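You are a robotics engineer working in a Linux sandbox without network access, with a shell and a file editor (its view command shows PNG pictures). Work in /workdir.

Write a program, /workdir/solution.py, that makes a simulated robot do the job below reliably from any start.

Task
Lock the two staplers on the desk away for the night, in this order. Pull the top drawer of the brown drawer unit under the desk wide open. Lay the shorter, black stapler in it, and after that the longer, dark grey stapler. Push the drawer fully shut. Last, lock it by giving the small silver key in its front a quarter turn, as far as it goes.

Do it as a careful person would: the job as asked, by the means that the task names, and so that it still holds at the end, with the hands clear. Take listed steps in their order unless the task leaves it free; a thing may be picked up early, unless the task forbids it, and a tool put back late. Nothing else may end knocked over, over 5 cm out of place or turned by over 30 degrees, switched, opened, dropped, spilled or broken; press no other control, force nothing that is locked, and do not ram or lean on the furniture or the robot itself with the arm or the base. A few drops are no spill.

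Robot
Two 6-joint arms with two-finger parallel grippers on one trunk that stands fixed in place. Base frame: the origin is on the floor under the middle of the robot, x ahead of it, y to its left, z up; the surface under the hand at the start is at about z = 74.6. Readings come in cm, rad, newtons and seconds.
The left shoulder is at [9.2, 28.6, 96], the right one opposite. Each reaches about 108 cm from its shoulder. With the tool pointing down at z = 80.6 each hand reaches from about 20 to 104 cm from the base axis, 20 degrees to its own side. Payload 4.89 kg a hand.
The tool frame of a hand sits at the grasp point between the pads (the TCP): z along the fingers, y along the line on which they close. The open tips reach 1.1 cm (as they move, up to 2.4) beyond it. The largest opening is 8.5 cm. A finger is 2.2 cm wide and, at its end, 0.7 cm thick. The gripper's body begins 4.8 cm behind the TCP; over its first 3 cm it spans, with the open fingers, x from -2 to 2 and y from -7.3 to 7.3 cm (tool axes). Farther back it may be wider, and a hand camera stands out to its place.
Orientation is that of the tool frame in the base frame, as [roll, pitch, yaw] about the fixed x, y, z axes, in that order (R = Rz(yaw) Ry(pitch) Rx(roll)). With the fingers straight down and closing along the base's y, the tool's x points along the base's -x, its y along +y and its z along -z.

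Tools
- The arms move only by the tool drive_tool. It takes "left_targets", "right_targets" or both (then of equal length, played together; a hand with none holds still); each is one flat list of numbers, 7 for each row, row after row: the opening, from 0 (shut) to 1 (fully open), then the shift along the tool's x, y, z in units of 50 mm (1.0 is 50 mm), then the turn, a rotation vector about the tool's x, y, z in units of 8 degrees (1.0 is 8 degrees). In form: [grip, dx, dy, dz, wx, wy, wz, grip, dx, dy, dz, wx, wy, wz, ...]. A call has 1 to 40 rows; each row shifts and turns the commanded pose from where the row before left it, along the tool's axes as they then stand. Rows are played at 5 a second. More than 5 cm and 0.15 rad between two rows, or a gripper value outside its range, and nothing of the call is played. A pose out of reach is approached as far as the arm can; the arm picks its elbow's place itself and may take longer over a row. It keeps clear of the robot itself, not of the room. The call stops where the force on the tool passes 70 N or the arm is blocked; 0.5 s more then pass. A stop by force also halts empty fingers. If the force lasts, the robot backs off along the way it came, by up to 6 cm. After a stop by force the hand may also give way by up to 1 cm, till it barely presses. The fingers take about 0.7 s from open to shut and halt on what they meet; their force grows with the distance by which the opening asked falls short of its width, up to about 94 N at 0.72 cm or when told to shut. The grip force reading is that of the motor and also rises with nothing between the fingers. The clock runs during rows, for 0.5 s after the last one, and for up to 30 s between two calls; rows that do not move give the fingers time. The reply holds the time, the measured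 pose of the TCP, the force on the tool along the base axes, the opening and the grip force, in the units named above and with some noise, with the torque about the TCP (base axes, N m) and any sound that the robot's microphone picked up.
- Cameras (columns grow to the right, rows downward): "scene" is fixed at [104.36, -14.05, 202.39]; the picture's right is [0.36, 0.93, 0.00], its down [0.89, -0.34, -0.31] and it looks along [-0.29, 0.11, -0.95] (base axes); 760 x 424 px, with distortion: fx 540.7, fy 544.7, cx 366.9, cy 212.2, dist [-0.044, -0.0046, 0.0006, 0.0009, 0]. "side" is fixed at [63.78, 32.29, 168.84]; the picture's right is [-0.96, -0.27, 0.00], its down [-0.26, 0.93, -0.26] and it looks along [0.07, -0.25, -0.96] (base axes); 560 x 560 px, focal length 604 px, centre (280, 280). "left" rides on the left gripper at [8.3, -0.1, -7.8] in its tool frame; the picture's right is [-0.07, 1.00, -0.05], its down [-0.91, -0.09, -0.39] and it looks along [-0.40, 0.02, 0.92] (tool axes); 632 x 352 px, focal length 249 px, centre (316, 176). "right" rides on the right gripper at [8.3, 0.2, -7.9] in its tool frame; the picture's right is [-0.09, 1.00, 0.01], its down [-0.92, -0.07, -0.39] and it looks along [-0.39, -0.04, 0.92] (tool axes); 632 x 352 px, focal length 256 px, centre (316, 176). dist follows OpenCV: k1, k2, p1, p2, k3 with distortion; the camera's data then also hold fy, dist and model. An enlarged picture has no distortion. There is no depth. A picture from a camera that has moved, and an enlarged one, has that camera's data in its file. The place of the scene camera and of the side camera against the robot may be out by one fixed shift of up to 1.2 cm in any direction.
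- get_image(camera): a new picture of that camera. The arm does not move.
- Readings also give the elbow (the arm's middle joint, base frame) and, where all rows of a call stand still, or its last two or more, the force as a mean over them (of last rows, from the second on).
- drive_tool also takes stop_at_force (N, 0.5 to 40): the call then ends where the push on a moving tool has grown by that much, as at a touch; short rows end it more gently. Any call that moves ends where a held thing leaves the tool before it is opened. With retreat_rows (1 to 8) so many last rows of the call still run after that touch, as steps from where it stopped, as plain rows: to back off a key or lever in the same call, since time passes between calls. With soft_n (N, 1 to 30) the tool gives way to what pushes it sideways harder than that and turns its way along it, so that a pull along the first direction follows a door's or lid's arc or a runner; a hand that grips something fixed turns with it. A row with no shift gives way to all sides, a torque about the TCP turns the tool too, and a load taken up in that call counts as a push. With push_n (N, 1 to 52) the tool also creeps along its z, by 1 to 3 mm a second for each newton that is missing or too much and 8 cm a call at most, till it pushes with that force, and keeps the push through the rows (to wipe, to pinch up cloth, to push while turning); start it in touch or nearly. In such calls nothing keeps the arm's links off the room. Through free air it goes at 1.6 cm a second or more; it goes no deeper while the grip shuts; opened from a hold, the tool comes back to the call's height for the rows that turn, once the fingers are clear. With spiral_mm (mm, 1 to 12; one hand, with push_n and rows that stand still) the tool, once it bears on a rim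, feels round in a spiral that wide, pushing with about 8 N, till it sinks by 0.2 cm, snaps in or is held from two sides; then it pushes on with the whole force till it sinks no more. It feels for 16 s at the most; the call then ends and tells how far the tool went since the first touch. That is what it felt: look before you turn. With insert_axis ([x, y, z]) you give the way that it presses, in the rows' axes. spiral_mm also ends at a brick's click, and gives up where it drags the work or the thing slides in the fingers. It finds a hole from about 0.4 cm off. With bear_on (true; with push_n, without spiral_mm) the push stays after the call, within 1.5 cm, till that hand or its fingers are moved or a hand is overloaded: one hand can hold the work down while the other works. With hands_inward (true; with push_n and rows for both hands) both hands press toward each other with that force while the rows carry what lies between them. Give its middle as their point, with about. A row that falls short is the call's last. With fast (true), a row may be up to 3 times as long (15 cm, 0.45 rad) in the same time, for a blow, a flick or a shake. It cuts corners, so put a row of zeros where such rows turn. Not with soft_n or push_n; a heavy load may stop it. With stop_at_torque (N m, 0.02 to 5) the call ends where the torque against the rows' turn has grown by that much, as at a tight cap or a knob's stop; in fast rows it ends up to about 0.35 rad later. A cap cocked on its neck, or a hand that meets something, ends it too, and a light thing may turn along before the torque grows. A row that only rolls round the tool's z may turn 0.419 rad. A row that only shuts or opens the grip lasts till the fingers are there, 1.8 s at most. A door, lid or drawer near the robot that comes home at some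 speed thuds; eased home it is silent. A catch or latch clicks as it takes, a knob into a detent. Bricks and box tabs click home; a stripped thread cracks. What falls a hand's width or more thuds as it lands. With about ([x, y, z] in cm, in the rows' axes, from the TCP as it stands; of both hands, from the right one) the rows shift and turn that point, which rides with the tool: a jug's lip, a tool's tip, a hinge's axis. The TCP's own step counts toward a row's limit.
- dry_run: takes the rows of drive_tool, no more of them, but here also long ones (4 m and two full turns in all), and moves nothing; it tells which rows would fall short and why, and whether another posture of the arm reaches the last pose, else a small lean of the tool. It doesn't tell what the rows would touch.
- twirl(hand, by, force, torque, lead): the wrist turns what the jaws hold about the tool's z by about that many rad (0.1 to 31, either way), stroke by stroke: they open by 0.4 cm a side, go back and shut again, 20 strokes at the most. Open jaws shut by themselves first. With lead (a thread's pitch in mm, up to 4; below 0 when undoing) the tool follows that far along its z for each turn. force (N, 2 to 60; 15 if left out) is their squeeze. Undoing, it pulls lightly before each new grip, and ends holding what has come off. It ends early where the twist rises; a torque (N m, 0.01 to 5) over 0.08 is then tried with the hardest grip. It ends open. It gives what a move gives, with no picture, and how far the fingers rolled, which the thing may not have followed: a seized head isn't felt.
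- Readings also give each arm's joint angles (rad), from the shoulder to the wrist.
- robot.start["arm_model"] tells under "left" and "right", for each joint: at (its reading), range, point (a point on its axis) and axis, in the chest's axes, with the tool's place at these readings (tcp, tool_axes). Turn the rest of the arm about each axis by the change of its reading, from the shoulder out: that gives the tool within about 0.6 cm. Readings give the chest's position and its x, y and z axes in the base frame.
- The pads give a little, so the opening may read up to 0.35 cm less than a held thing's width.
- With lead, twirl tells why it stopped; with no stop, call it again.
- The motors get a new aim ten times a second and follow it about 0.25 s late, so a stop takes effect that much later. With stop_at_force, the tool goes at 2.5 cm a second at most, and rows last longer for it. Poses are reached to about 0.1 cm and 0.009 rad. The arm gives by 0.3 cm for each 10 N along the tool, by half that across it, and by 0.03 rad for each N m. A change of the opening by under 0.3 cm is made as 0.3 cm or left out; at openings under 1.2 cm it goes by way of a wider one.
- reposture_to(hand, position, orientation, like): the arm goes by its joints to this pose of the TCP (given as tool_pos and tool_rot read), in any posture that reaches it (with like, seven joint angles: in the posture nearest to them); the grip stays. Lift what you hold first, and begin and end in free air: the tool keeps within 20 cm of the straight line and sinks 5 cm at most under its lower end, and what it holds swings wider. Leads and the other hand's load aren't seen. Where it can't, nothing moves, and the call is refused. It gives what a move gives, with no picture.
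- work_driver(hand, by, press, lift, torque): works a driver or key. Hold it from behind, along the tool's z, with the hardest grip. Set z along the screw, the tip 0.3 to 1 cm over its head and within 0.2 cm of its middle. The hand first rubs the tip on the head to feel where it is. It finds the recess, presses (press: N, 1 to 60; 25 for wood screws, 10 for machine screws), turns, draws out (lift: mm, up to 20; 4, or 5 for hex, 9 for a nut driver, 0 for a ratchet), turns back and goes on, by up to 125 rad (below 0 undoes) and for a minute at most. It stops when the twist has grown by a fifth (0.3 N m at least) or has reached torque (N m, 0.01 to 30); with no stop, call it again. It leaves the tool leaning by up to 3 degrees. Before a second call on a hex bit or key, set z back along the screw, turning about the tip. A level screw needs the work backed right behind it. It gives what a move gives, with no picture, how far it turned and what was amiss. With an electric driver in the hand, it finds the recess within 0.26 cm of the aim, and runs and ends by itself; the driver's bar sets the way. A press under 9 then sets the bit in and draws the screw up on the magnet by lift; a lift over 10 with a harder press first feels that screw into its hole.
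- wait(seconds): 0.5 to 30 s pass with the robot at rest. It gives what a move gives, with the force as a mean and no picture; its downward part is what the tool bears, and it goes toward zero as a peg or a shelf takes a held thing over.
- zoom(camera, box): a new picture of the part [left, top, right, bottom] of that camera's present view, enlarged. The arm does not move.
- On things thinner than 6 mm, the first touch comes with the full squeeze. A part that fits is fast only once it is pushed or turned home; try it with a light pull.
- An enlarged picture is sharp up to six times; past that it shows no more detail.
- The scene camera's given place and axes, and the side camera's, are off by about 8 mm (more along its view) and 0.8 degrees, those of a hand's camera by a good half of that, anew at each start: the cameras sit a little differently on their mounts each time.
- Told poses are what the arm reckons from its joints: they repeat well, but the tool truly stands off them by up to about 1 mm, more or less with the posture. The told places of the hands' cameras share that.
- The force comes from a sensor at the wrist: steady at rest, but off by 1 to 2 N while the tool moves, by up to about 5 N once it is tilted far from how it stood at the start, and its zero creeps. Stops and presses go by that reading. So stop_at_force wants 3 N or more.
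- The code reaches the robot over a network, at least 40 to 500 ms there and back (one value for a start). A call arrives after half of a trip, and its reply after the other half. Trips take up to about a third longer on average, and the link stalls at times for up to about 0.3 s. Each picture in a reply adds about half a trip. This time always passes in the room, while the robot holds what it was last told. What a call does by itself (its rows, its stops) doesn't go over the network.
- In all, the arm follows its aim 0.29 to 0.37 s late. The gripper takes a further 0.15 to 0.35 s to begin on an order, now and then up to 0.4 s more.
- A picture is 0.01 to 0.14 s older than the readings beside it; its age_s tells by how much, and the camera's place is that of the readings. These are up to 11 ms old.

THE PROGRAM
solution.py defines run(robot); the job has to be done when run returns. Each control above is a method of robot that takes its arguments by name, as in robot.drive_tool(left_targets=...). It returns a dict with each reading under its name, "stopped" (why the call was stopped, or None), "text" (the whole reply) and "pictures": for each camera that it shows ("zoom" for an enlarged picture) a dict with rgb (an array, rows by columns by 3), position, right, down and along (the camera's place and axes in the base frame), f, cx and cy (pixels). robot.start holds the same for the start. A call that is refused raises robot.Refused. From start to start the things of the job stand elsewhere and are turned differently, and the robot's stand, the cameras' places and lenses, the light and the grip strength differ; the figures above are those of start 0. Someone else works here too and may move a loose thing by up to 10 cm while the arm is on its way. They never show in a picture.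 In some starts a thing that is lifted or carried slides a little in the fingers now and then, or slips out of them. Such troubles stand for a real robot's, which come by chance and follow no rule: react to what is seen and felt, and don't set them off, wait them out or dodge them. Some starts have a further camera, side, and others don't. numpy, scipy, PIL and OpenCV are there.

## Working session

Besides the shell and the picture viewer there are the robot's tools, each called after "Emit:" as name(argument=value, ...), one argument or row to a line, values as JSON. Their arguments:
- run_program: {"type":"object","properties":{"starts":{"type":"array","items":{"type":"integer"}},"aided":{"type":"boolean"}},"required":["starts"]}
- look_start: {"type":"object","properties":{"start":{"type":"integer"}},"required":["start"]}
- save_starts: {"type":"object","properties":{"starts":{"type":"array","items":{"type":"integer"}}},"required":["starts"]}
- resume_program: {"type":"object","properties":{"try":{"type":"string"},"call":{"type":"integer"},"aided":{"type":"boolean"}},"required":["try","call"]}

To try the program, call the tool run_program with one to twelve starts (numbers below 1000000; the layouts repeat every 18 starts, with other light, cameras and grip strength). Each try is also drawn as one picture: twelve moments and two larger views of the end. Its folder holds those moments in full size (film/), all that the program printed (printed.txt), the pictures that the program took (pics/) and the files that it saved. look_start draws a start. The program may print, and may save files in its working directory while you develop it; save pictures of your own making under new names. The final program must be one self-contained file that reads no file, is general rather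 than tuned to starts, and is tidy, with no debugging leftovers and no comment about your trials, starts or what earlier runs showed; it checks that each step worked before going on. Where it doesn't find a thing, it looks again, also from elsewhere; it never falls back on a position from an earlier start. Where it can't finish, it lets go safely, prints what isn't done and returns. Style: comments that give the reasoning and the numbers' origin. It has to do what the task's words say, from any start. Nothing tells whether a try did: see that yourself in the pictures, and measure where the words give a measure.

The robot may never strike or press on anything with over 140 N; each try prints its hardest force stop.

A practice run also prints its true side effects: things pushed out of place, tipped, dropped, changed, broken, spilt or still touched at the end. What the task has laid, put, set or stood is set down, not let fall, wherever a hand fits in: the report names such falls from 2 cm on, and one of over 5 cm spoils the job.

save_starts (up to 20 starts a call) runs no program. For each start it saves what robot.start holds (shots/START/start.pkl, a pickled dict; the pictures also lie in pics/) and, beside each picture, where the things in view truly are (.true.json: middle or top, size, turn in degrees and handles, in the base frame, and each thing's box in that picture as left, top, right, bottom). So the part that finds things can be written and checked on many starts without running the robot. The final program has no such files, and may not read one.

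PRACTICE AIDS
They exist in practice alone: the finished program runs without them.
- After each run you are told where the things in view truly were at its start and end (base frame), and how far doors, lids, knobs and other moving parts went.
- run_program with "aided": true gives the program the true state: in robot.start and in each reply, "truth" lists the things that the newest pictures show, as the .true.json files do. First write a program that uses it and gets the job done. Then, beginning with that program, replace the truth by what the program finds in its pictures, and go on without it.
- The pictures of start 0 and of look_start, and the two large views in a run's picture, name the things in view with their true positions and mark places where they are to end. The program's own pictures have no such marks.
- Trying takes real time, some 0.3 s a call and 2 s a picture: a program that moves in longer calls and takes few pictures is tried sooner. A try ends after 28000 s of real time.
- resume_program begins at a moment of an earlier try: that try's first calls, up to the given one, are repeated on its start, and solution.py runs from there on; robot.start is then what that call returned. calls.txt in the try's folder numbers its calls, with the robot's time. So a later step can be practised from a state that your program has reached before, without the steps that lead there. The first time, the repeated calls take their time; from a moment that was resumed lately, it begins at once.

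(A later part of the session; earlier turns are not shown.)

Emit:
run_program(
  starts=[9210,9211,9212,9213,9214,9215,9216,9217,9218],
)

```text
start 9210: the program ran to its end; ended at 323 s after 114 calls; force stops 0; side effects: none; picture: runs/023_start9210/film.png
truly, at the start (base frame, cm): top drawer middle [111.8, 15.6, 49.8], slid to 0.0 (shut 0.0, open 35.0); black stapler middle [95.2, -12.4, 76.8], turned 35.0 degrees; grey stapler middle [53.9, -43.8, 76.8], turned 11.0 degrees; drawer key middle [89.0, 15.0, 58.1], turned to 0.0 degrees (shut 0.0, open 90.0); grey stapler lever middle [53.7, -43.1, 79.5], turned to -0.0 degrees (shut 0.0, open 10.0); grey stapler tray middle [53.7, -42.7, 77.8], slid to 0.02 (shut 0.0, open 8.2); black stapler lever middle [94.9, -12.1, 79.3], turned to -0.0 degrees (shut 0.0, open 12.0); black stapler tray middle [94.5, -11.5, 77.8], slid to 0.02 (shut 0.0, open 8.2)
truly, at the end (base frame, cm): top drawer middle [111.8, 15.6, 49.8], slid to 0.01 (shut 0.0, open 35.0); black stapler middle [114.6, 19.1, 48.8], turned 49.0 degrees; grey stapler middle [107.7, 11.8, 48.8], turned 49.0 degrees; drawer key middle [88.9, 15.0, 58.0], turned to 90.0 degrees (shut 0.0, open 90.0); letter scale tare button middle [37.2, -92.3, 77.1], slid to -0.0 (shut 0.0, open 0.2); binder clip middle [31.3, -98.4, 76.0], turned -111.0 degrees; letter scale middle [47.3, -93.7, 76.1], turned -131.0 degrees; marker pen middle [26.5, -110.1, 76.1], turned -135.0 degrees; delivery note middle [60.0, -78.3, 75.2], its own corners [[55.9, -66.1, 75.2], [47.2, -78.1, 75.2], [64.2, -90.5, 75.2], [72.9, -78.5, 75.2]], 100% lying open; lock bar middle [90.0, 11.4, 37.4], slid to 0.47 (shut 0.0, open 0.6); grey stapler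 lever middle [107.2, 12.3, 51.5], turned to -0.0 degrees (shut 0.0, open 10.0); grey stapler tray middle [106.9, 12.6, 49.8], slid to 0.02 (shut 0.0, open 8.2)
truly, parts that move: top drawer slides from 0 (shut) to 350 (open) mm: 0 at the start, 0 to 350 on the way, 0.1 at the end; drawer key turns from 0 (shut) to 90 (open) degrees: 0 at the start, 0 to 90 on the way, 90 at the end; grey stapler lever turns from 0 (shut) to 10 (open) degrees: -0 at the start, -0 to -0 on the way, -0 at the end; grey stapler tray slides from 0 (shut) to 82 (open) mm: 0.2 at the start, 0.2 to 0.2 on the way, 0.2 at the end; black stapler lever turns from 0 (shut) to 12 (open) degrees: -0 at the start, -0 to -0 on the way, -0 at the end; black stapler tray slides from 0 (shut) to 82 (open) mm: 0.2 at the start, 0.2 to 0.2 on the way, 0.2 at the end; middle drawer slides from 0 (shut) to 350 (open) mm: 0 at the start, 0 to 0 on the way, 0 at the end; black stapler magazine turns from 0 (shut) to 8 (open) degrees: 0 at the start, 0 to 0 on the way, 0 at the end
Done: both staplers lie in the top drawer, which is shut and locked.

start 9211: the program ran to its end; ended at 302 s after 143 calls; force stops 0; side effects: none; picture: runs/023_start9211/film.png
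truly, at the start (base frame, cm): top drawer middle [108.7, 4.2, 49.1], slid to 0.0 (shut 0.0, open 35.0); black stapler middle [87.8, -34.0, 76.0], turned 127.0 degrees; grey stapler middle [46.2, -49.1, 76.0], turned -9.0 degrees; drawer key middle [85.9, 5.5, 57.3], turned to 0.0 degrees (shut 0.0, open 90.0); black stapler lever middle [87.4, -34.2, 78.6], turned to -0.0 degrees (shut 0.0, open 12.0); black stapler tray middle [86.9, -34.7, 77.1], slid to 0.02 (shut 0.0, open 8.2); black stapler magazine middle [88.0, -33.8, 77.6], turned to 0.0 degrees (shut 0.0, open 8.0); grey stapler lever middle [46.3, -48.4, 78.8], turned to -0.0 degrees (shut 0.0, open 10.0); grey stapler tray middle [46.4, -48.0, 77.1], slid to 0.02 (shut 0.0, open 8.2); invoice bottom sheet middle [76.7, -57.9, 74.4], its own corners [[73.6, -45.5, 74.4], [63.9, -56.6, 74.4], [79.7, -70.4, 74.4], [89.4, -59.3, 74.4]], 100% lying open; invoice top sheet middle [77.2, -57.9, 74.5], its own corners [[74.4, -45.3, 74.5], [64.4, -56.2, 74.5], [79.9, -70.4, 74.5], [89.9, -59.6, 74.5]], 100% lying open
truly, at the end (base frame, cm): top drawer middle [108.7, 4.2, 49.1], slid to 0.0 (shut 0.0, open 35.0); black stapler middle [111.6, 7.3, 48.0], turned 44.0 degrees; grey stapler middle [104.7, 0.3, 48.0], turned 44.0 degrees; drawer key middle [85.8, 5.4, 57.3], turned to 90.0 degrees (shut 0.0, open 90.0); letter scale tare button middle [25.3, -97.2, 76.3], slid to -0.0 (shut 0.0, open 0.2); binder clip middle [19.0, -102.8, 75.3], turned -116.0 degrees; letter scale middle [35.3, -99.5, 75.3], turned -136.0 degrees; pen middle [11.8, -109.8, 74.9], turned -128.0 degrees; marker pen middle [13.2, -114.1, 75.3], turned -140.0 degrees; delivery note middle [49.2, -85.1, 74.4], its own corners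 [[46.1, -72.7, 74.4], [36.5, -83.9, 74.4], [52.4, -97.6, 74.4], [62.0, -86.4, 74.4]], 100% lying open; crumpled paper ball middle [33.3, -115.4, 76.4], turned -136.0 degrees; lock bar middle [86.5, 1.7, 36.7], slid to 0.47 (shut 0.0, open 0.6); grey stapler lever middle [104.1, 0.8, 50.8], turned to -0.0 degrees (shut 0.0, open 10.0)
truly, parts that move: top drawer slides from 0 (shut) to 350 (open) mm: 0 at the start, 0 to 350 on the way, 0 at the end; drawer key turns from 0 (shut) to 90 (open) degrees: 0 at the start, 0 to 90 on the way, 90 at the end; black stapler lever turns from 0 (shut) to 12 (open) degrees: -0 at the start, -0 to -0 on the way, -0 at the end; black stapler tray slides from 0 (shut) to 82 (open) mm: 0.2 at the start, 0.2 to 0.2 on the way, 0.2 at the end; black stapler magazine turns from 0 (shut) to 8 (open) degrees: 0 at the start, 0 to 0 on the way, 0 at the end; grey stapler lever turns from 0 (shut) to 10 (open) degrees: -0 at the start, -0 to 5.6 on the way, -0 at the end; grey stapler tray slides from 0 (shut) to 82 (open) mm: 0.2 at the start, 0.2 to 0.2 on the way, 0.2 at the end; middle drawer slides from 0 (shut) to 350 (open) mm: 0 at the start, 0 to 0 on the way, 0 at the end
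The grey stapler has slid in the fingers: putting it down to grip it afresh.
The grey stapler has slipped out of the fingers: looking for it.
Done: both staplers lie in the top drawer, which is shut and locked.

start 9212: the program ran to its end; ended at 247 s after 108 calls; force stops 0; side effects: none; picture: runs/023_start9212/film.png
truly, at the start (base frame, cm): top drawer middle [103.5, 19.1, 49.3], slid to 0.0 (shut 0.0, open 35.0); black stapler middle [87.8, -9.7, 76.2], turned -150.0 degrees; grey stapler middle [62.9, -33.9, 76.2], turned 134.0 degrees; drawer key middle [80.7, 17.9, 57.5], turned to 0.0 degrees (shut 0.0, open 90.0); grey stapler lever middle [62.4, -34.5, 79.0], turned to -0.0 degrees (shut 0.0, open 10.0); grey stapler magazine middle [63.2, -33.7, 77.8], turned to 0.0 degrees (shut 0.0, open 6.0); grey stapler tray middle [62.1, -34.7, 77.3], slid to 0.02 (shut 0.0, open 8.2); black stapler release button middle [84.8, -4.5, 76.1], slid to -0.0 (shut 0.0, open 0.3); black stapler lever middle [88.0, -10.1, 78.8], turned to -0.0 degrees (shut 0.0, open 12.0); black stapler magazine middle [87.7, -9.4, 77.8], turned to 0.0 degrees (shut 0.0, open 8.0)
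truly, at the end (base frame, cm): top drawer middle [103.5, 19.1, 49.3], slid to 0.01 (shut 0.0, open 35.0); black stapler middle [106.0, 22.9, 48.2], turned -130.0 degrees; grey stapler middle [99.5, 15.0, 48.2], turned 50.0 degrees; drawer key middle [80.7, 17.9, 57.5], turned to 90.0 degrees (shut 0.0, open 90.0); letter scale tare button middle [31.8, -90.7, 76.5], slid to -0.0 (shut 0.0, open 0.2); binder clip middle [26.1, -97.0, 75.5], turned -109.0 degrees; letter scale middle [42.0, -91.9, 75.5], turned -129.0 degrees; pen middle [19.8, -104.8, 75.1], turned -121.0 degrees; delivery note middle [54.3, -76.2, 74.6], its own corners [[49.8, -64.1, 74.6], [41.4, -76.3, 74.6], [58.7, -88.2, 74.6], [67.1, -76.0, 74.6]], 100% lying open; marker pen middle [21.6, -108.9, 75.5], turned -133.0 degrees; crumpled paper ball middle [41.8, -108.0, 76.5], turned -129.0 degrees; lock bar middle [81.8, 14.3, 36.9], slid to 0.47 (shut 0.0, open 0.6); grey stapler lever middle [98.9, 15.5, 51.0], turned to -0.0 degrees (shut 0.0, open 10.0)
truly, parts that move: top drawer slides from 0 (shut) to 350 (open) mm: 0 at the start, 0 to 350 on the way, 0.1 at the end; drawer key turns from 0 (shut) to 90 (open) degrees: 0 at the start, 0 to 90 on the way, 90 at the end; grey stapler lever turns from 0 (shut) to 10 (open) degrees: -0 at the start, -0 to -0 on the way, -0 at the end; grey stapler magazine turns from 0 (shut) to 6 (open) degrees: 0 at the start, 0 to 0 on the way, 0 at the end; grey stapler tray slides from 0 (shut) to 82 (open) mm: 0.2 at the start, 0.2 to 0.2 on the way, 0.2 at the end; black stapler release button slides from 0 (shut) to 3 (open) mm: -0 at the start, -0 to -0 on the way, -0 at the end; black stapler lever turns from 0 (shut) to 12 (open) degrees: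 -0 at the start, -0 to -0 on the way, -0 at the end; black stapler magazine turns from 0 (shut) to 8 (open) degrees: 0 at the start, 0 to 0 on the way, 0 at the end
Done: both staplers lie in the top drawer, which is shut and locked.

start 9213: the program ran to its end; ended at 210 s after 94 calls; force stops 0; side effects: none; picture: runs/023_start9213/film.png
truly, at the start (base frame, cm): top drawer middle [59.7, 87.7, 50.3], slid to 0.0 (shut 0.0, open 35.0); black stapler middle [57.1, 50.9, 77.3], turned 0.0 degrees; grey stapler middle [58.1, 18.3, 77.3], turned -114.0 degrees; drawer key middle [44.2, 70.9, 58.6], turned to 0.0 degrees (shut 0.0, open 90.0); grey stapler lever middle [58.8, 18.0, 80.0], turned to -0.0 degrees (shut 0.0, open 10.0); grey stapler magazine middle [57.8, 18.4, 78.8], turned to 0.0 degrees (shut 0.0, open 6.0); grey stapler release button middle [51.7, 21.1, 77.2], slid to -0.0 (shut 0.0, open 0.3); black stapler release button middle [57.2, 44.9, 77.2], slid to -0.0 (shut 0.0, open 0.3)
truly, at the end (base frame, cm): top drawer middle [59.7, 87.7, 50.3], slid to 0.0 (shut 0.0, open 35.0); black stapler middle [58.6, 92.0, 49.3], turned 96.0 degrees; grey stapler middle [59.6, 82.0, 49.3], turned -85.0 degrees; drawer key middle [44.2, 70.8, 58.5], turned to 90.0 degrees (shut 0.0, open 90.0)
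truly, parts that move: top drawer slides from 0 (shut) to 350 (open) mm: 0 at the start, 0 to 350 on the way, 0 at the end; drawer key turns from 0 (shut) to 90 (open) degrees: 0 at the start, 0 to 90 on the way, 90 at the end; grey stapler lever turns from 0 (shut) to 10 (open) degrees: -0 at the start, -0 to -0 on the way, -0 at the end; grey stapler magazine turns from 0 (shut) to 6 (open) degrees: 0 at the start, 0 to 0 on the way, 0 at the end; grey stapler release button slides from 0 (shut) to 3 (open) mm: -0 at the start, -0 to -0 on the way, -0 at the end; black stapler release button slides from 0 (shut) to 3 (open) mm: -0 at the start, -0 to -0 on the way, -0 at the end; middle drawer slides from 0 (shut) to 350 (open) mm: 0 at the start, 0 to 0 on the way, 0 at the end; black stapler tray slides from 0 (shut) to 82 (open) mm: 0.2 at the start, 0.2 to 0.2 on the way, 0.2 at the end
Done: both staplers lie in the top drawer, which is shut and locked.

start 9214: the program ran to its end; ended at 243 s after 109 calls; force stops 0; side effects: none; picture: runs/023_start9214/film.png
truly, at the start (base frame, cm): top drawer middle [109.8, 9.8, 49.1], slid to 0.0 (shut 0.0, open 35.0); black stapler middle [68.5, -19.3, 76.1], turned -68.0 degrees; grey stapler middle [40.5, -42.8, 76.1], turned 33.0 degrees; drawer key middle [87.0, 11.4, 57.4], turned to 0.0 degrees (shut 0.0, open 90.0); black stapler lever middle [68.9, -19.1, 78.6], turned to -0.0 degrees (shut 0.0, open 12.0); black stapler release button middle [62.9, -21.5, 76.0], slid to -0.0 (shut 0.0, open 0.3); grey stapler lever middle [40.1, -42.1, 78.8], turned to -0.0 degrees (shut 0.0, open 10.0); grey stapler tray middle [39.9, -41.8, 77.1], slid to 0.02 (shut 0.0, open 8.2)
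truly, at the end (base frame, cm): top drawer middle [109.8, 9.8, 49.1], slid to 0.0 (shut 0.0, open 35.0); black stapler middle [112.9, 13.2, 48.1], turned -136.0 degrees; drawer key middle [86.9, 11.4, 57.3], turned to 90.0 degrees (shut 0.0, open 90.0); letter scale tare button middle [25.1, -90.4, 76.4], slid to -0.0 (shut 0.0, open 0.2); binder clip middle [18.7, -96.0, 75.3], turned -116.0 degrees; letter scale middle [35.0, -92.9, 75.4], turned -136.0 degrees; pen middle [11.5, -102.9, 74.9], turned -128.0 degrees; delivery note middle [49.2, -78.7, 74.5], its own corners [[46.2, -66.2, 74.5], [36.4, -77.3, 74.5], [52.2, -91.2, 74.5], [62.0, -80.1, 74.5]], 100% lying open; marker pen middle [12.8, -107.2, 75.4], turned -140.0 degrees; crumpled paper ball middle [32.9, -108.8, 76.4], turned -136.0 degrees; lock bar middle [87.6, 7.7, 36.7], slid to 0.47 (shut 0.0, open 0.6); eraser middle [46.0, -105.9, 75.1], turned -121.0 degrees
truly, parts that move: top drawer slides from 0 (shut) to 350 (open) mm: 0 at the start, 0 to 350 on the way, 0 at the end; drawer key turns from 0 (shut) to 90 (open) degrees: 0 at the start, 0 to 90 on the way, 90 at the end; black stapler lever turns from 0 (shut) to 12 (open) degrees: -0 at the start, -0 to -0 on the way, -0 at the end; black stapler release button slides from 0 (shut) to 3 (open) mm: -0 at the start, -0 to -0 on the way, -0 at the end; grey stapler lever turns from 0 (shut) to 10 (open) degrees: -0 at the start, -0 to -0 on the way, -0 at the end; grey stapler tray slides from 0 (shut) to 82 (open) mm: 0.2 at the start, 0.2 to 0.2 on the way, 0.2 at the end; middle drawer slides from 0 (shut) to 350 (open) mm: 0 at the start, 0 to 0 on the way, 0 at the end; lock bar slides from 0 (shut) to 6 (open) mm: -0 at the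 start, -0 to 4.7 on the way, 4.7 at the end
Done: both staplers lie in the top drawer, which is shut and locked.

start 9215: the program ran to its end; ended at 407 s after 167 calls; force stops 0; side effects: none; picture: runs/023_start9215/film.png
truly, at the start (base frame, cm): top drawer middle [113.7, 25.2, 50.2], slid to 0.0 (shut 0.0, open 35.0); black stapler middle [68.7, -33.1, 77.2], turned -35.0 degrees; grey stapler middle [62.4, -46.4, 77.2], turned 141.0 degrees; drawer key middle [90.9, 23.5, 58.5], turned to 0.0 degrees (shut 0.0, open 90.0); black stapler lever middle [69.0, -32.8, 79.7], turned to -0.0 degrees (shut 0.0, open 12.0); black stapler tray middle [69.4, -32.2, 78.2], slid to 0.02 (shut 0.0, open 8.2); black stapler magazine middle [68.5, -33.4, 78.7], turned to 0.0 degrees (shut 0.0, open 8.0); grey stapler release button middle [66.8, -40.9, 77.1], slid to -0.0 (shut 0.0, open 0.3); grey stapler magazine middle [62.7, -46.1, 78.7], turned to 0.0 degrees (shut 0.0, open 6.0); grey stapler lever middle [62.0, -47.0, 79.9], turned to -0.0 degrees (shut 0.0, open 10.0); invoice bottom sheet middle [90.2, -40.6, 75.6], its own corners [[85.5, -28.6, 75.6], [77.4, -40.9, 75.6], [94.8, -52.5, 75.6], [103.0, -40.2, 75.6]], 100% lying open; invoice top sheet middle [90.7, -40.4, 75.6], its own corners [[86.3, -28.4, 75.6], [77.8, -40.5, 75.6], [95.0, -52.5, 75.6], [103.5, -40.4, 75.6]], 100% lying open
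truly, at the end (base frame, cm): top drawer middle [113.7, 25.2, 50.2], slid to 0.0 (shut 0.0, open 35.0); black stapler middle [116.3, 28.9, 49.2], turned 52.0 degrees; grey stapler middle [110.3, 20.9, 49.2], turned 52.0 degrees; drawer key middle [90.9, 23.5, 58.4], turned to 90.0 degrees (shut 0.0, open 90.0); letter scale tare button middle [44.5, -86.2, 77.5], slid to -0.0 (shut 0.0, open 0.2); letter scale middle [54.7, -87.2, 76.5], turned -128.0 degrees; pen middle [32.8, -100.5, 76.0], turned -120.0 degrees; marker pen middle [34.7, -104.6, 76.5], turned -132.0 degrees; delivery note middle [66.6, -71.1, 75.6], its own corners [[61.9, -59.2, 75.6], [53.8, -71.6, 75.6], [71.4, -83.1, 75.6], [79.5, -70.7, 75.6]], 100% lying open; grey stapler lever middle [109.6, 21.4, 51.9], turned to -0.0 degrees (shut 0.0, open 10.0)
truly, parts that move: top drawer slides from 0 (shut) to 350 (open) mm: 0 at the start, 0 to 350 on the way, 0 at the end; drawer key turns from 0 (shut) to 90 (open) degrees: 0 at the start, 0 to 90 on the way, 90 at the end; black stapler lever turns from 0 (shut) to 12 (open) degrees: -0 at the start, -0 to -0 on the way, -0 at the end; black stapler tray slides from 0 (shut) to 82 (open) mm: 0.2 at the start, 0 to 0.2 on the way, 0 at the end; black stapler magazine turns from 0 (shut) to 8 (open) degrees: 0 at the start, 0 to 0 on the way, 0 at the end; grey stapler release button slides from 0 (shut) to 3 (open) mm: -0 at the start, -0 to -0 on the way, -0 at the end; grey stapler magazine turns from 0 (shut) to 6 (open) degrees: 0 at the start, 0 to 0.1 on the way, 0 at the end; grey stapler lever turns from 0 (shut) to 10 (open) degrees: -0 at the start, -0 to 0.2 on the way, -0 at the end
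The black stapler has slipped out of the fingers: looking for it.
The grey stapler has slipped out of the fingers: looking for it.
The grey stapler has slipped out of the fingers: looking for it.
Done: both staplers lie in the top drawer, which is shut and locked.

start 9216: the program ran to its end; ended at 234 s after 94 calls; force stops 0; side effects: none; picture: runs/023_start9216/film.png
truly, at the start (base frame, cm): top drawer middle [109.7, 14.9, 49.3], slid to 0.0 (shut 0.0, open 35.0); black stapler middle [83.4, -17.4, 76.2], turned -139.0 degrees; grey stapler middle [55.5, -34.3, 76.2], turned 0.0 degrees; drawer key middle [86.9, 14.5, 57.5], turned to 0.0 degrees (shut 0.0, open 90.0); black stapler release button middle [79.4, -12.9, 76.2], slid to -0.0 (shut 0.0, open 0.3); black stapler lever middle [83.7, -17.8, 78.8], turned to -0.0 degrees (shut 0.0, open 12.0); grey stapler lever middle [55.5, -33.5, 79.0], turned to -0.0 degrees (shut 0.0, open 10.0); grey stapler tray middle [55.5, -33.1, 77.3], slid to 0.02 (shut 0.0, open 8.2)
truly, at the end (base frame, cm): top drawer middle [109.7, 14.9, 49.3], slid to 0.0 (shut 0.0, open 35.0); black stapler middle [112.4, 18.3, 48.2], turned -132.0 degrees; grey stapler middle [105.6, 11.0, 48.2], turned 48.0 degrees; drawer key middle [86.9, 14.5, 57.5], turned to 90.0 degrees (shut 0.0, open 90.0); letter scale tare button middle [34.1, -92.3, 76.5], slid to -0.0 (shut 0.0, open 0.2); binder clip middle [28.2, -98.5, 76.3], turned 167.0 degrees; letter scale middle [44.2, -93.8, 75.5], turned -131.0 degrees; pen middle [21.6, -105.9, 75.1], turned -123.0 degrees; marker pen middle [23.3, -110.0, 75.5], turned -135.0 degrees; delivery note middle [57.1, -78.5, 74.6], its own corners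 [[53.0, -66.3, 74.6], [44.3, -78.2, 74.6], [61.1, -90.7, 74.6], [69.9, -78.8, 74.6]], 100% lying open; lock bar middle [87.9, 10.9, 36.9], slid to 0.47 (shut 0.0, open 0.6); grey stapler lever middle [105.0, 11.6, 51.0], turned to -0.0 degrees (shut 0.0, open 10.0); crumpled paper ball middle [43.5, -109.9, 76.6], turned -131.0 degrees; grey stapler tray middle [104.8, 11.8, 49.3], slid to 0.02 (shut 0.0, open 8.2)
truly, parts that move: top drawer slides from 0 (shut) to 350 (open) mm: 0 at the start, 0 to 350 on the way, 0 at the end; drawer key turns from 0 (shut) to 90 (open) degrees: 0 at the start, 0 to 90 on the way, 90 at the end; black stapler release button slides from 0 (shut) to 3 (open) mm: -0 at the start, -0 to -0 on the way, -0 at the end; black stapler lever turns from 0 (shut) to 12 (open) degrees: -0 at the start, -0 to -0 on the way, -0 at the end; grey stapler lever turns from 0 (shut) to 10 (open) degrees: -0 at the start, -0 to -0 on the way, -0 at the end; grey stapler tray slides from 0 (shut) to 82 (open) mm: 0.2 at the start, 0.2 to 0.2 on the way, 0.2 at the end; middle drawer slides from 0 (shut) to 350 (open) mm: 0 at the start, 0 to 0 on the way, 0 at the end; lock bar slides from 0 (shut) to 6 (open) mm: -0 at the start, -0 to 4.7 on the way, 4.7 at the end
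Done: both staplers lie in the top drawer, which is shut and locked.

start 9217: the program ran to its end; ended at 309 s after 153 calls; force stops 0; side effects: none; picture: runs/023_start9217/film.png
truly, at the start (base frame, cm): top drawer middle [108.6, 7.7, 50.4], slid to 0.0 (shut 0.0, open 35.0); black stapler middle [56.8, -36.0, 77.3], turned -4.0 degrees; grey stapler middle [60.6, -50.0, 77.3], turned -48.0 degrees; drawer key middle [85.8, 9.2, 58.6], turned to 0.0 degrees (shut 0.0, open 90.0); black stapler lever middle [56.8, -35.5, 79.9], turned to -0.0 degrees (shut 0.0, open 12.0); black stapler tray middle [56.9, -34.8, 78.4], slid to 0.02 (shut 0.0, open 8.2); black stapler magazine middle [56.8, -36.3, 78.9], turned to 0.0 degrees (shut 0.0, open 8.0); grey stapler lever middle [61.2, -49.4, 80.1], turned to -0.0 degrees (shut 0.0, open 10.0)
truly, at the end (base frame, cm): top drawer middle [108.6, 7.7, 50.4], slid to 0.0 (shut 0.0, open 35.0); black stapler middle [111.2, 11.1, 49.3], turned 44.0 degrees; grey stapler middle [104.2, 4.7, 49.3], turned -136.0 degrees; drawer key middle [85.7, 9.1, 58.6], turned to 90.0 degrees (shut 0.0, open 90.0); letter scale tare button middle [24.3, -92.9, 77.6], slid to -0.0 (shut 0.0, open 0.2); binder clip middle [17.9, -98.6, 77.3], turned 161.0 degrees; letter scale middle [34.2, -95.3, 76.6], turned -136.0 degrees; pen middle [10.7, -105.4, 76.2], turned -128.0 degrees; delivery note middle [48.3, -81.1, 75.7], its own corners [[45.3, -68.6, 75.7], [35.6, -79.8, 75.7], [51.4, -93.6, 75.8], [61.1, -82.5, 75.7]], 100% lying open; marker pen middle [12.0, -109.7, 76.6], turned -140.0 degrees; crumpled paper ball middle [32.1, -111.2, 77.7], turned -136.0 degrees; lock bar middle [86.4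, 5.4, 38.0], slid to 0.47 (shut 0.0, open 0.6)
truly, parts that move: top drawer slides from 0 (shut) to 350 (open) mm: 0 at the start, 0 to 350 on the way, 0 at the end; drawer key turns from 0 (shut) to 90 (open) degrees: 0 at the start, 0 to 90 on the way, 90 at the end; black stapler lever turns from 0 (shut) to 12 (open) degrees: -0 at the start, -0 to -0 on the way, -0 at the end; black stapler tray slides from 0 (shut) to 82 (open) mm: 0.2 at the start, 0.1 to 0.2 on the way, 0.2 at the end; black stapler magazine turns from 0 (shut) to 8 (open) degrees: 0 at the start, 0 to 0 on the way, 0 at the end; grey stapler lever turns from 0 (shut) to 10 (open) degrees: -0 at the start, -0 to 1.3 on the way, -0 at the end; middle drawer slides from 0 (shut) to 350 (open) mm: 0 at the start, 0 to 0 on the way, 0 at the end; grey stapler tray slides from 0 (shut) to 82 (open) mm: 0.2 at the start, 0 to 0.2 on the way, 0.1 at the end
The black stapler has slipped out of the fingers: looking for it.
The grey stapler has slid in the fingers: putting it down to grip it afresh.
The grey stapler has slipped out of the fingers: looking for it.
The grey stapler has slipped out of the fingers: looking for it.
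The grey stapler has slipped out of the fingers: looking for it.
Done: both staplers lie in the top drawer, which is shut and locked.

start 9218: the program ran to its end; ended at 213 s after 94 calls; force stops 0; side effects: none; picture: runs/023_start9218/film.png
truly, at the start (base frame, cm): top drawer middle [106.6, 20.0, 50.3], slid to 0.0 (shut 0.0, open 35.0); black stapler middle [76.1, -5.6, 77.2], turned 33.0 degrees; grey stapler middle [53.0, -28.1, 77.2], turned 29.0 degrees; drawer key middle [83.7, 19.6, 58.5], turned to 0.0 degrees (shut 0.0, open 90.0); black stapler lever middle [75.8, -5.3, 79.8], turned to -0.0 degrees (shut 0.0, open 12.0); black stapler tray middle [75.4, -4.7, 78.3], slid to 0.02 (shut 0.0, open 8.2); black stapler magazine middle [76.2, -5.9, 78.8], turned to 0.0 degrees (shut 0.0, open 8.0); grey stapler lever middle [52.6, -27.4, 80.0], turned to -0.0 degrees (shut 0.0, open 10.0); grey stapler tray middle [52.4, -27.1, 78.3], slid to 0.02 (shut 0.0, open 8.2)
truly, at the end (base frame, cm): top drawer middle [106.6, 20.0, 50.3], slid to 0.0 (shut 0.0, open 35.0); black stapler middle [109.2, 23.6, 49.2], turned 48.0 degrees; drawer key middle [83.7, 19.5, 58.5], turned to 90.0 degrees (shut 0.0, open 90.0); letter scale tare button middle [31.0, -87.2, 77.5], slid to -0.0 (shut 0.0, open 0.2); binder clip middle [25.0, -93.4, 76.4], turned -111.0 degrees; letter scale middle [41.1, -88.8, 76.5], turned -131.0 degrees; pen middle [18.4, -100.8, 76.1], turned -123.0 degrees; marker pen middle [20.1, -105.0, 76.5], turned -135.0 degrees; delivery note middle [53.9, -73.5, 75.6], its own corners [[49.9, -61.3, 75.6], [41.1, -73.2, 75.6], [58.0, -85.7, 75.7], [66.8, -73.8, 75.6]], 100% lying open; crumpled paper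 ball middle [40.3, -104.8, 77.6], turned -131.0 degrees; lock bar middle [84.7, 15.9, 37.9], slid to 0.47 (shut 0.0, open 0.6)
truly, parts that move: top drawer slides from 0 (shut) to 350 (open) mm: 0 at the start, 0 to 350 on the way, 0 at the end; drawer key turns from 0 (shut) to 90 (open) degrees: 0 at the start, 0 to 90 on the way, 90 at the end; black stapler lever turns from 0 (shut) to 12 (open) degrees: -0 at the start, -0 to 0.1 on the way, -0 at the end; black stapler tray slides from 0 (shut) to 82 (open) mm: 0.2 at the start, 0.2 to 0.2 on the way, 0.2 at the end; black stapler magazine turns from 0 (shut) to 8 (open) degrees: 0 at the start, 0 to 0.1 on the way, 0 at the end; grey stapler lever turns from 0 (shut) to 10 (open) degrees: -0 at the start, -0 to -0 on the way, -0 at the end; grey stapler tray slides from 0 (shut) to 82 (open) mm: 0.2 at the start, 0.2 to 0.2 on the way, 0.2 at the end; middle drawer slides from 0 (shut) to 350 (open) mm: 0 at the start, 0 to 0 on the way, 0 at the end
Done: both staplers lie in the top drawer, which is shut and locked.
```

```bash
cd /workdir && ls -d runs/02[23]_* && for d in runs/02[23]_*; do echo "$d zooms: $(ls $d/pics | grep -c '_zoom.png')"; done; md5sum solution.py; wc solution.py
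```

```text
runs/022_start9201
runs/022_start9202
runs/022_start9203
runs/022_start9204
runs/022_start9205
runs/022_start9206
runs/022_start9207
runs/022_start9208
runs/022_start9209
runs/023_start9210
runs/023_start9211
runs/023_start9212
runs/023_start9213
runs/023_start9214
runs/023_start9215
runs/023_start9216
runs/023_start9217
runs/023_start9218
runs/022_start9201 zooms: 3
runs/022_start9202 zooms: 3
runs/022_start9203 zooms: 3
runs/022_start9204 zooms: 3
runs/022_start9205 zooms: 3
runs/022_start9206 zooms: 3
runs/022_start9207 zooms: 3
runs/022_start9208 zooms: 3
runs/022_start9209 zooms: 4
runs/023_start9210 zooms: 3
runs/023_start9211 zooms: 3
runs/023_start9212 zooms: 3
runs/023_start9213 zooms: 3
runs/023_start9214 zooms: 3
runs/023_start9215 zooms: 4
runs/023_start9216 zooms: 3
runs/023_start9217 zooms: 5
runs/023_start9218 zooms: 3
58dafb6fe87c2e7174935f34d23572bc  solution.py
 1653 10288 83189 solution.py
```

```bash
cd /workdir && for s in 9201 9204 9209 9211 9215 9217; do for d in runs/02[23]_*$s*; do echo "=== $d"; cat $d/printed.txt; ls $d; done; done
```

```text
=== runs/022_start9201
The black stapler has slipped out of the fingers: looking for it.
The grey stapler has slipped out of the fingers: looking for it.
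Done: both staplers lie in the top drawer, which is shut and locked.
calls.txt
film
film.png
pics
printed.txt
solution.py
=== runs/022_start9204
The black stapler has slid in the fingers: putting it down to grip it afresh.
The black stapler has slipped out of the fingers: looking for it.
The black stapler has slipped out of the fingers: looking for it.
Done: both staplers lie in the top drawer, which is shut and locked.
calls.txt
film
film.png
pics
printed.txt
solution.py
=== runs/022_start9209
The black stapler has slipped out of the fingers: looking for it.
The grey stapler has slid in the fingers: putting it down to grip it afresh.
The grey stapler has slipped out of the fingers: looking for it.
The grey stapler has slipped out of the fingers: looking for it.
Done: both staplers lie in the top drawer, which is shut and locked.
calls.txt
film
film.png
pics
printed.txt
solution.py
=== runs/023_start9211
The grey stapler has slid in the fingers: putting it down to grip it afresh.
The grey stapler has slipped out of the fingers: looking for it.
Done: both staplers lie in the top drawer, which is shut and locked.
calls.txt
film
film.png
pics
printed.txt
solution.py
=== runs/023_start9215
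The black stapler has slipped out of the fingers: looking for it.
The grey stapler has slipped out of the fingers: looking for it.
The grey stapler has slipped out of the fingers: looking for it.
Done: both staplers lie in the top drawer, which is shut and locked.
calls.txt
film
film.png
pics
printed.txt
solution.py
=== runs/023_start9217
The black stapler has slipped out of the fingers: looking for it.
The grey stapler has slid in the fingers: putting it down to grip it afresh.
The grey stapler has slipped out of the fingers: looking for it.
The grey stapler has slipped out of the fingers: looking for it.
The grey stapler has slipped out of the fingers: looking for it.
Done: both staplers lie in the top drawer, which is shut and locked.
calls.txt
film
film.png
pics
printed.txt
solution.py
```

```bash
cd /workdir && grep -n "def \|^class " solution.py | sed -n 1,200p; grep -n "look_in_drawer" solution.py
```

```text
55:class Trouble(Exception):
61:def normed(v):
65:def wrap(angle):
69:def heading(v):
73:def spin(axis, angle):
77:def pointing(z, x):
83:class Pose:
86:    def __init__(self, p=(0, 0, 0), R=np.eye(3)):
89:    def __matmul__(self, other):
92:    def inverse(self):
95:    def out(self, points):
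98:    def into(self, points):
101:    def shifted(self, by):
104:    def back(self, by):
107:    def turned(self, axis, angle, about):
111:    def turn_to(self, other):
116:def line(corners, step=2.0, turn=0.1):
128:class Box:
131:    def __init__(self, lo, hi, pose=Pose()):
134:    def distance(self, points):
140:    def on_ray(self, eye, points):
147:    def outline(self, eye, spacing):
174:def tip_reach(width):
179:class Arm:
189:    def __init__(self, start, side):
207:    def read(self, reply):
213:    def chain(self, q):
219:        def leaning(angle):
233:    def poses(self, q):
237:    def solve(self, poses, wrist=1):
262:    def leeway(self, q):
268:    def link_balls(self, q):
285:    def hand_balls(self, q, width):
299:    def balls(self, q, width):
304:    def standing(self):
312:class View:
315:    def __init__(self, picture, arms):
324:    def correct(self, mount):
328:    def pixels(self, points):
341:    def shows(self, points):
357:    def warmth(self, blur):
362:    def woodness(self):
367:def sample(image, pixels):
371:def find_desk_edge(views):
403:def handle_boxes(out, z):
411:class DrawerUnit:
420:    def __init__(self, origin, yaw):
429:    def frame(self):
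433:    def opening(self):
437:    def lock(self):
440:    def search(self, view):
466:    def edges(self, view, opening):
484:        def meets(boxes, points):
489:        def keep(edges, part, front, against_room=False):
509:    def place(self, points, parts, opening):
514:    def match(self, view, warmth, opening, reach):
535:    def misses(self, view, opening, match):
541:    def agreement(self, part):
548:    def seek_opening(self, view):
555:    def add(self, *views, reaches=(1.0, 0.4)):
559:        def assume(v):
572:        def residuals(v, matches):
577:        def softened(v, matches):
592:class Kind:
602:    def size(self):
620:class Stapler:
631:    def pose(self):
635:    def hull(self):
640:    def box(self):
643:    def footprint(self):
648:    def gap_to(self, points):
651:    def shift_to(self, other):
657:class DeskMap:
663:    def __init__(self, view, frame):
682:    def floor(self, x, y):
692:    def morph(self, image, operation, size):
695:    def covers(self, stapler):
699:    def confirms(self, stapler):
705:    def jaw_at_nose(self, stapler):
713:    def scored(self, stapler):
736:    def refined(self, stapler):
750:    def candidates(self, kind):
774:def score(stapler):
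779:def likeliest(sightings):
781:    def clash(a, b):
785:    def worth(choice):
794:def things_in_drawer(view, unit):
816:class Room:
843:    def __init__(self, arms):
849:    def gaps(self, arm, q, width, openings=None, held=None, moved=None):
865:        def keep_from(first, others, sizes):
876:    def follow(self, arm, poses, width, wrist=1, **state):
881:    def route(self, arm, goal):
890:        def free(a, b):
921:class Body:
924:    def __init__(self, robot):
929:    def call(self, control, **arguments):
935:    def command(self, control, **arguments):
942:    def view(self, camera):
945:    def close_up(self, camera, view, point, half):
952:    def play(self, arm, poses, **options):
962:    def move(self, arm, pose, step=2.5, **options):
966:    def reach(self, arm, pose, step=2.5):
970:    def arrived(self, arm, pose, stopped):
974:    def grip(self, arm, width, rows=1, **options):
979:    def travel(self, arm, goal):
1000:    def go(self, arm, poses, wrist=1):
1013:class DrawerWork:
1019:    def __init__(self, body):
1024:    def unit(self):
1028:    def outward(self):
1031:    def viewpoints(self, y):
1037:    def find(self):
1061:    def look(self):
1072:    def handle_pose(self, style, opening):
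1080:    def handle_style(self, goal):
1082:        def awkwardness(style):
1102:    def holding_handle(self, goal):
1123:            def opening():
1135:    def slide(self, by, step, **options):
1145:    def open(self):
1161:    def shut(self):
1177:    def key_pose(self, style, angle, out=0):
1184:    def key_style(self):
1193:    def lock(self):
1216:    def turn_key(self, upright):
1220:        def turn(to, step, torque):
1239:    def leave(self):
1250:class Transfer:
1260:    def grip(self):
1264:    def approach(self):
1271:    def held(self):
1277:class StaplerWork:
1287:    def __init__(self, body):
1297:    def frame(self):
1300:    def others(self, stapler):
1305:    def desk_map(self, camera):
1311:    def look(self, *cameras):
1328:    def look_in_drawer(self, kind):
1342:    def survey(self):
1347:    def overhead(self, arm, places):
1352:    def park(self, arm):
1363:    def find(self, kind):
1365:        def searches():
1384:    def grips(self, arm, stapler, leans):
1400:    def can_take(self, transfer):
1404:    def way(self, transfer):
1419:    def can_carry(self, transfer):
1422:        def free(poses):
1431:    def risen(self, tool):
1435:    def slots(self, stapler):
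1439:        def places(backs, ys, turns):
1454:        def clearance(slot):
1464:    def into_drawer(self, stapler, leans):
1478:    def along_desk(self, stapler, leans):
1493:    def plan(self, stapler):
1503:    def stow(self, kind):
1520:    def aim(self, stapler):
1545:    def take(self, transfer):
1573:    def holds(self, arm):
1576:    def carry(self, transfer):
1605:    def set_down(self, transfer):
1631:def run(robot):
1328:    def look_in_drawer(self, kind):
1511:                self.look_in_drawer(kind)
```

```bash
cd /workdir && for s in 022_start9209 023_start9215 023_start9217; do echo == $s; ls runs/$s/pics | grep -v json | tr '\n' ' '; echo; done; for d in runs/02[23]_*; do cmp $d/solution.py solution.py; done; ls runs/022_start9205/film
```

```text
== 022_start9209
000_left.png 000_right.png 000_scene.png 000_side.png 001_scene.png 002_right.png 003_left.png 004_side.png 005_left.png 006_scene.png 007_right.png 008_left.png 009_side.png 013_left.png 017_left.png 019_left.png 030_left.png 036_scene.png 037_side.png 038_right.png 041_right.png 043_right.png 059_scene.png 060_side.png 061_left.png 063_left.png 066_left.png 077_scene.png 078_right.png 079_left.png 080_side.png 083_left.png 084_zoom.png 088_right.png 091_right.png 093_right.png 100_scene.png 101_right.png 102_left.png 103_side.png 108_right.png 111_right.png 113_right.png 125_left.png 127_left.png 130_left.png 137_scene.png 138_right.png 139_left.png 140_side.png 143_left.png 145_left.png 148_left.png 163_left.png 165_left.png 174_left.png 180_left.png 181_zoom.png 184_left.png 185_zoom.png 187_left.png 188_zoom.png 
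== 023_start9215
000_left.png 000_right.png 000_scene.png 000_side.png 001_scene.png 002_right.png 003_left.png 004_side.png 005_left.png 006_scene.png 007_right.png 008_left.png 009_side.png 013_left.png 017_left.png 020_left.png 031_left.png 037_scene.png 038_side.png 039_right.png 042_right.png 044_right.png 060_scene.png 061_side.png 062_left.png 065_left.png 067_left.png 080_scene.png 081_right.png 082_left.png 083_side.png 087_left.png 088_zoom.png 092_right.png 094_right.png 097_right.png 104_scene.png 105_right.png 106_left.png 107_side.png 112_right.png 114_right.png 117_right.png 123_scene.png 124_right.png 125_left.png 126_side.png 131_right.png 133_right.png 135_right.png 147_left.png 150_left.png 152_left.png 167_left.png 169_left.png 178_left.png 186_left.png 187_zoom.png 189_left.png 190_zoom.png 192_left.png 193_zoom.png 
== 023_start9217
000_left.png 000_right.png 000_scene.png 000_side.png 001_scene.png 002_right.png 003_left.png 004_side.png 005_left.png 006_scene.png 007_right.png 008_left.png 009_side.png 013_left.png 017_left.png 020_left.png 031_left.png 037_scene.png 038_side.png 039_left.png 042_left.png 044_left.png 058_scene.png 059_right.png 060_left.png 061_side.png 065_left.png 066_zoom.png 069_right.png 071_right.png 074_right.png 081_scene.png 082_right.png 083_left.png 084_side.png 089_right.png 092_right.png 095_right.png 107_left.png 110_left.png 112_left.png 118_scene.png 119_right.png 120_left.png 121_side.png 124_left.png 126_left.png 129_left.png 139_scene.png 140_right.png 141_left.png 142_side.png 145_left.png 146_zoom.png 151_left.png 153_left.png 161_left.png 168_left.png 169_zoom.png 171_left.png 172_zoom.png 174_left.png 175_zoom.png 
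00_0s.png
01_13s.png
02_24s.png
03_44s.png
04_65s.png
05_78s.png
06_98s.png
07_114s.png
08_141s.png
09_174s.png
10_194s.png
11_231s.png
```

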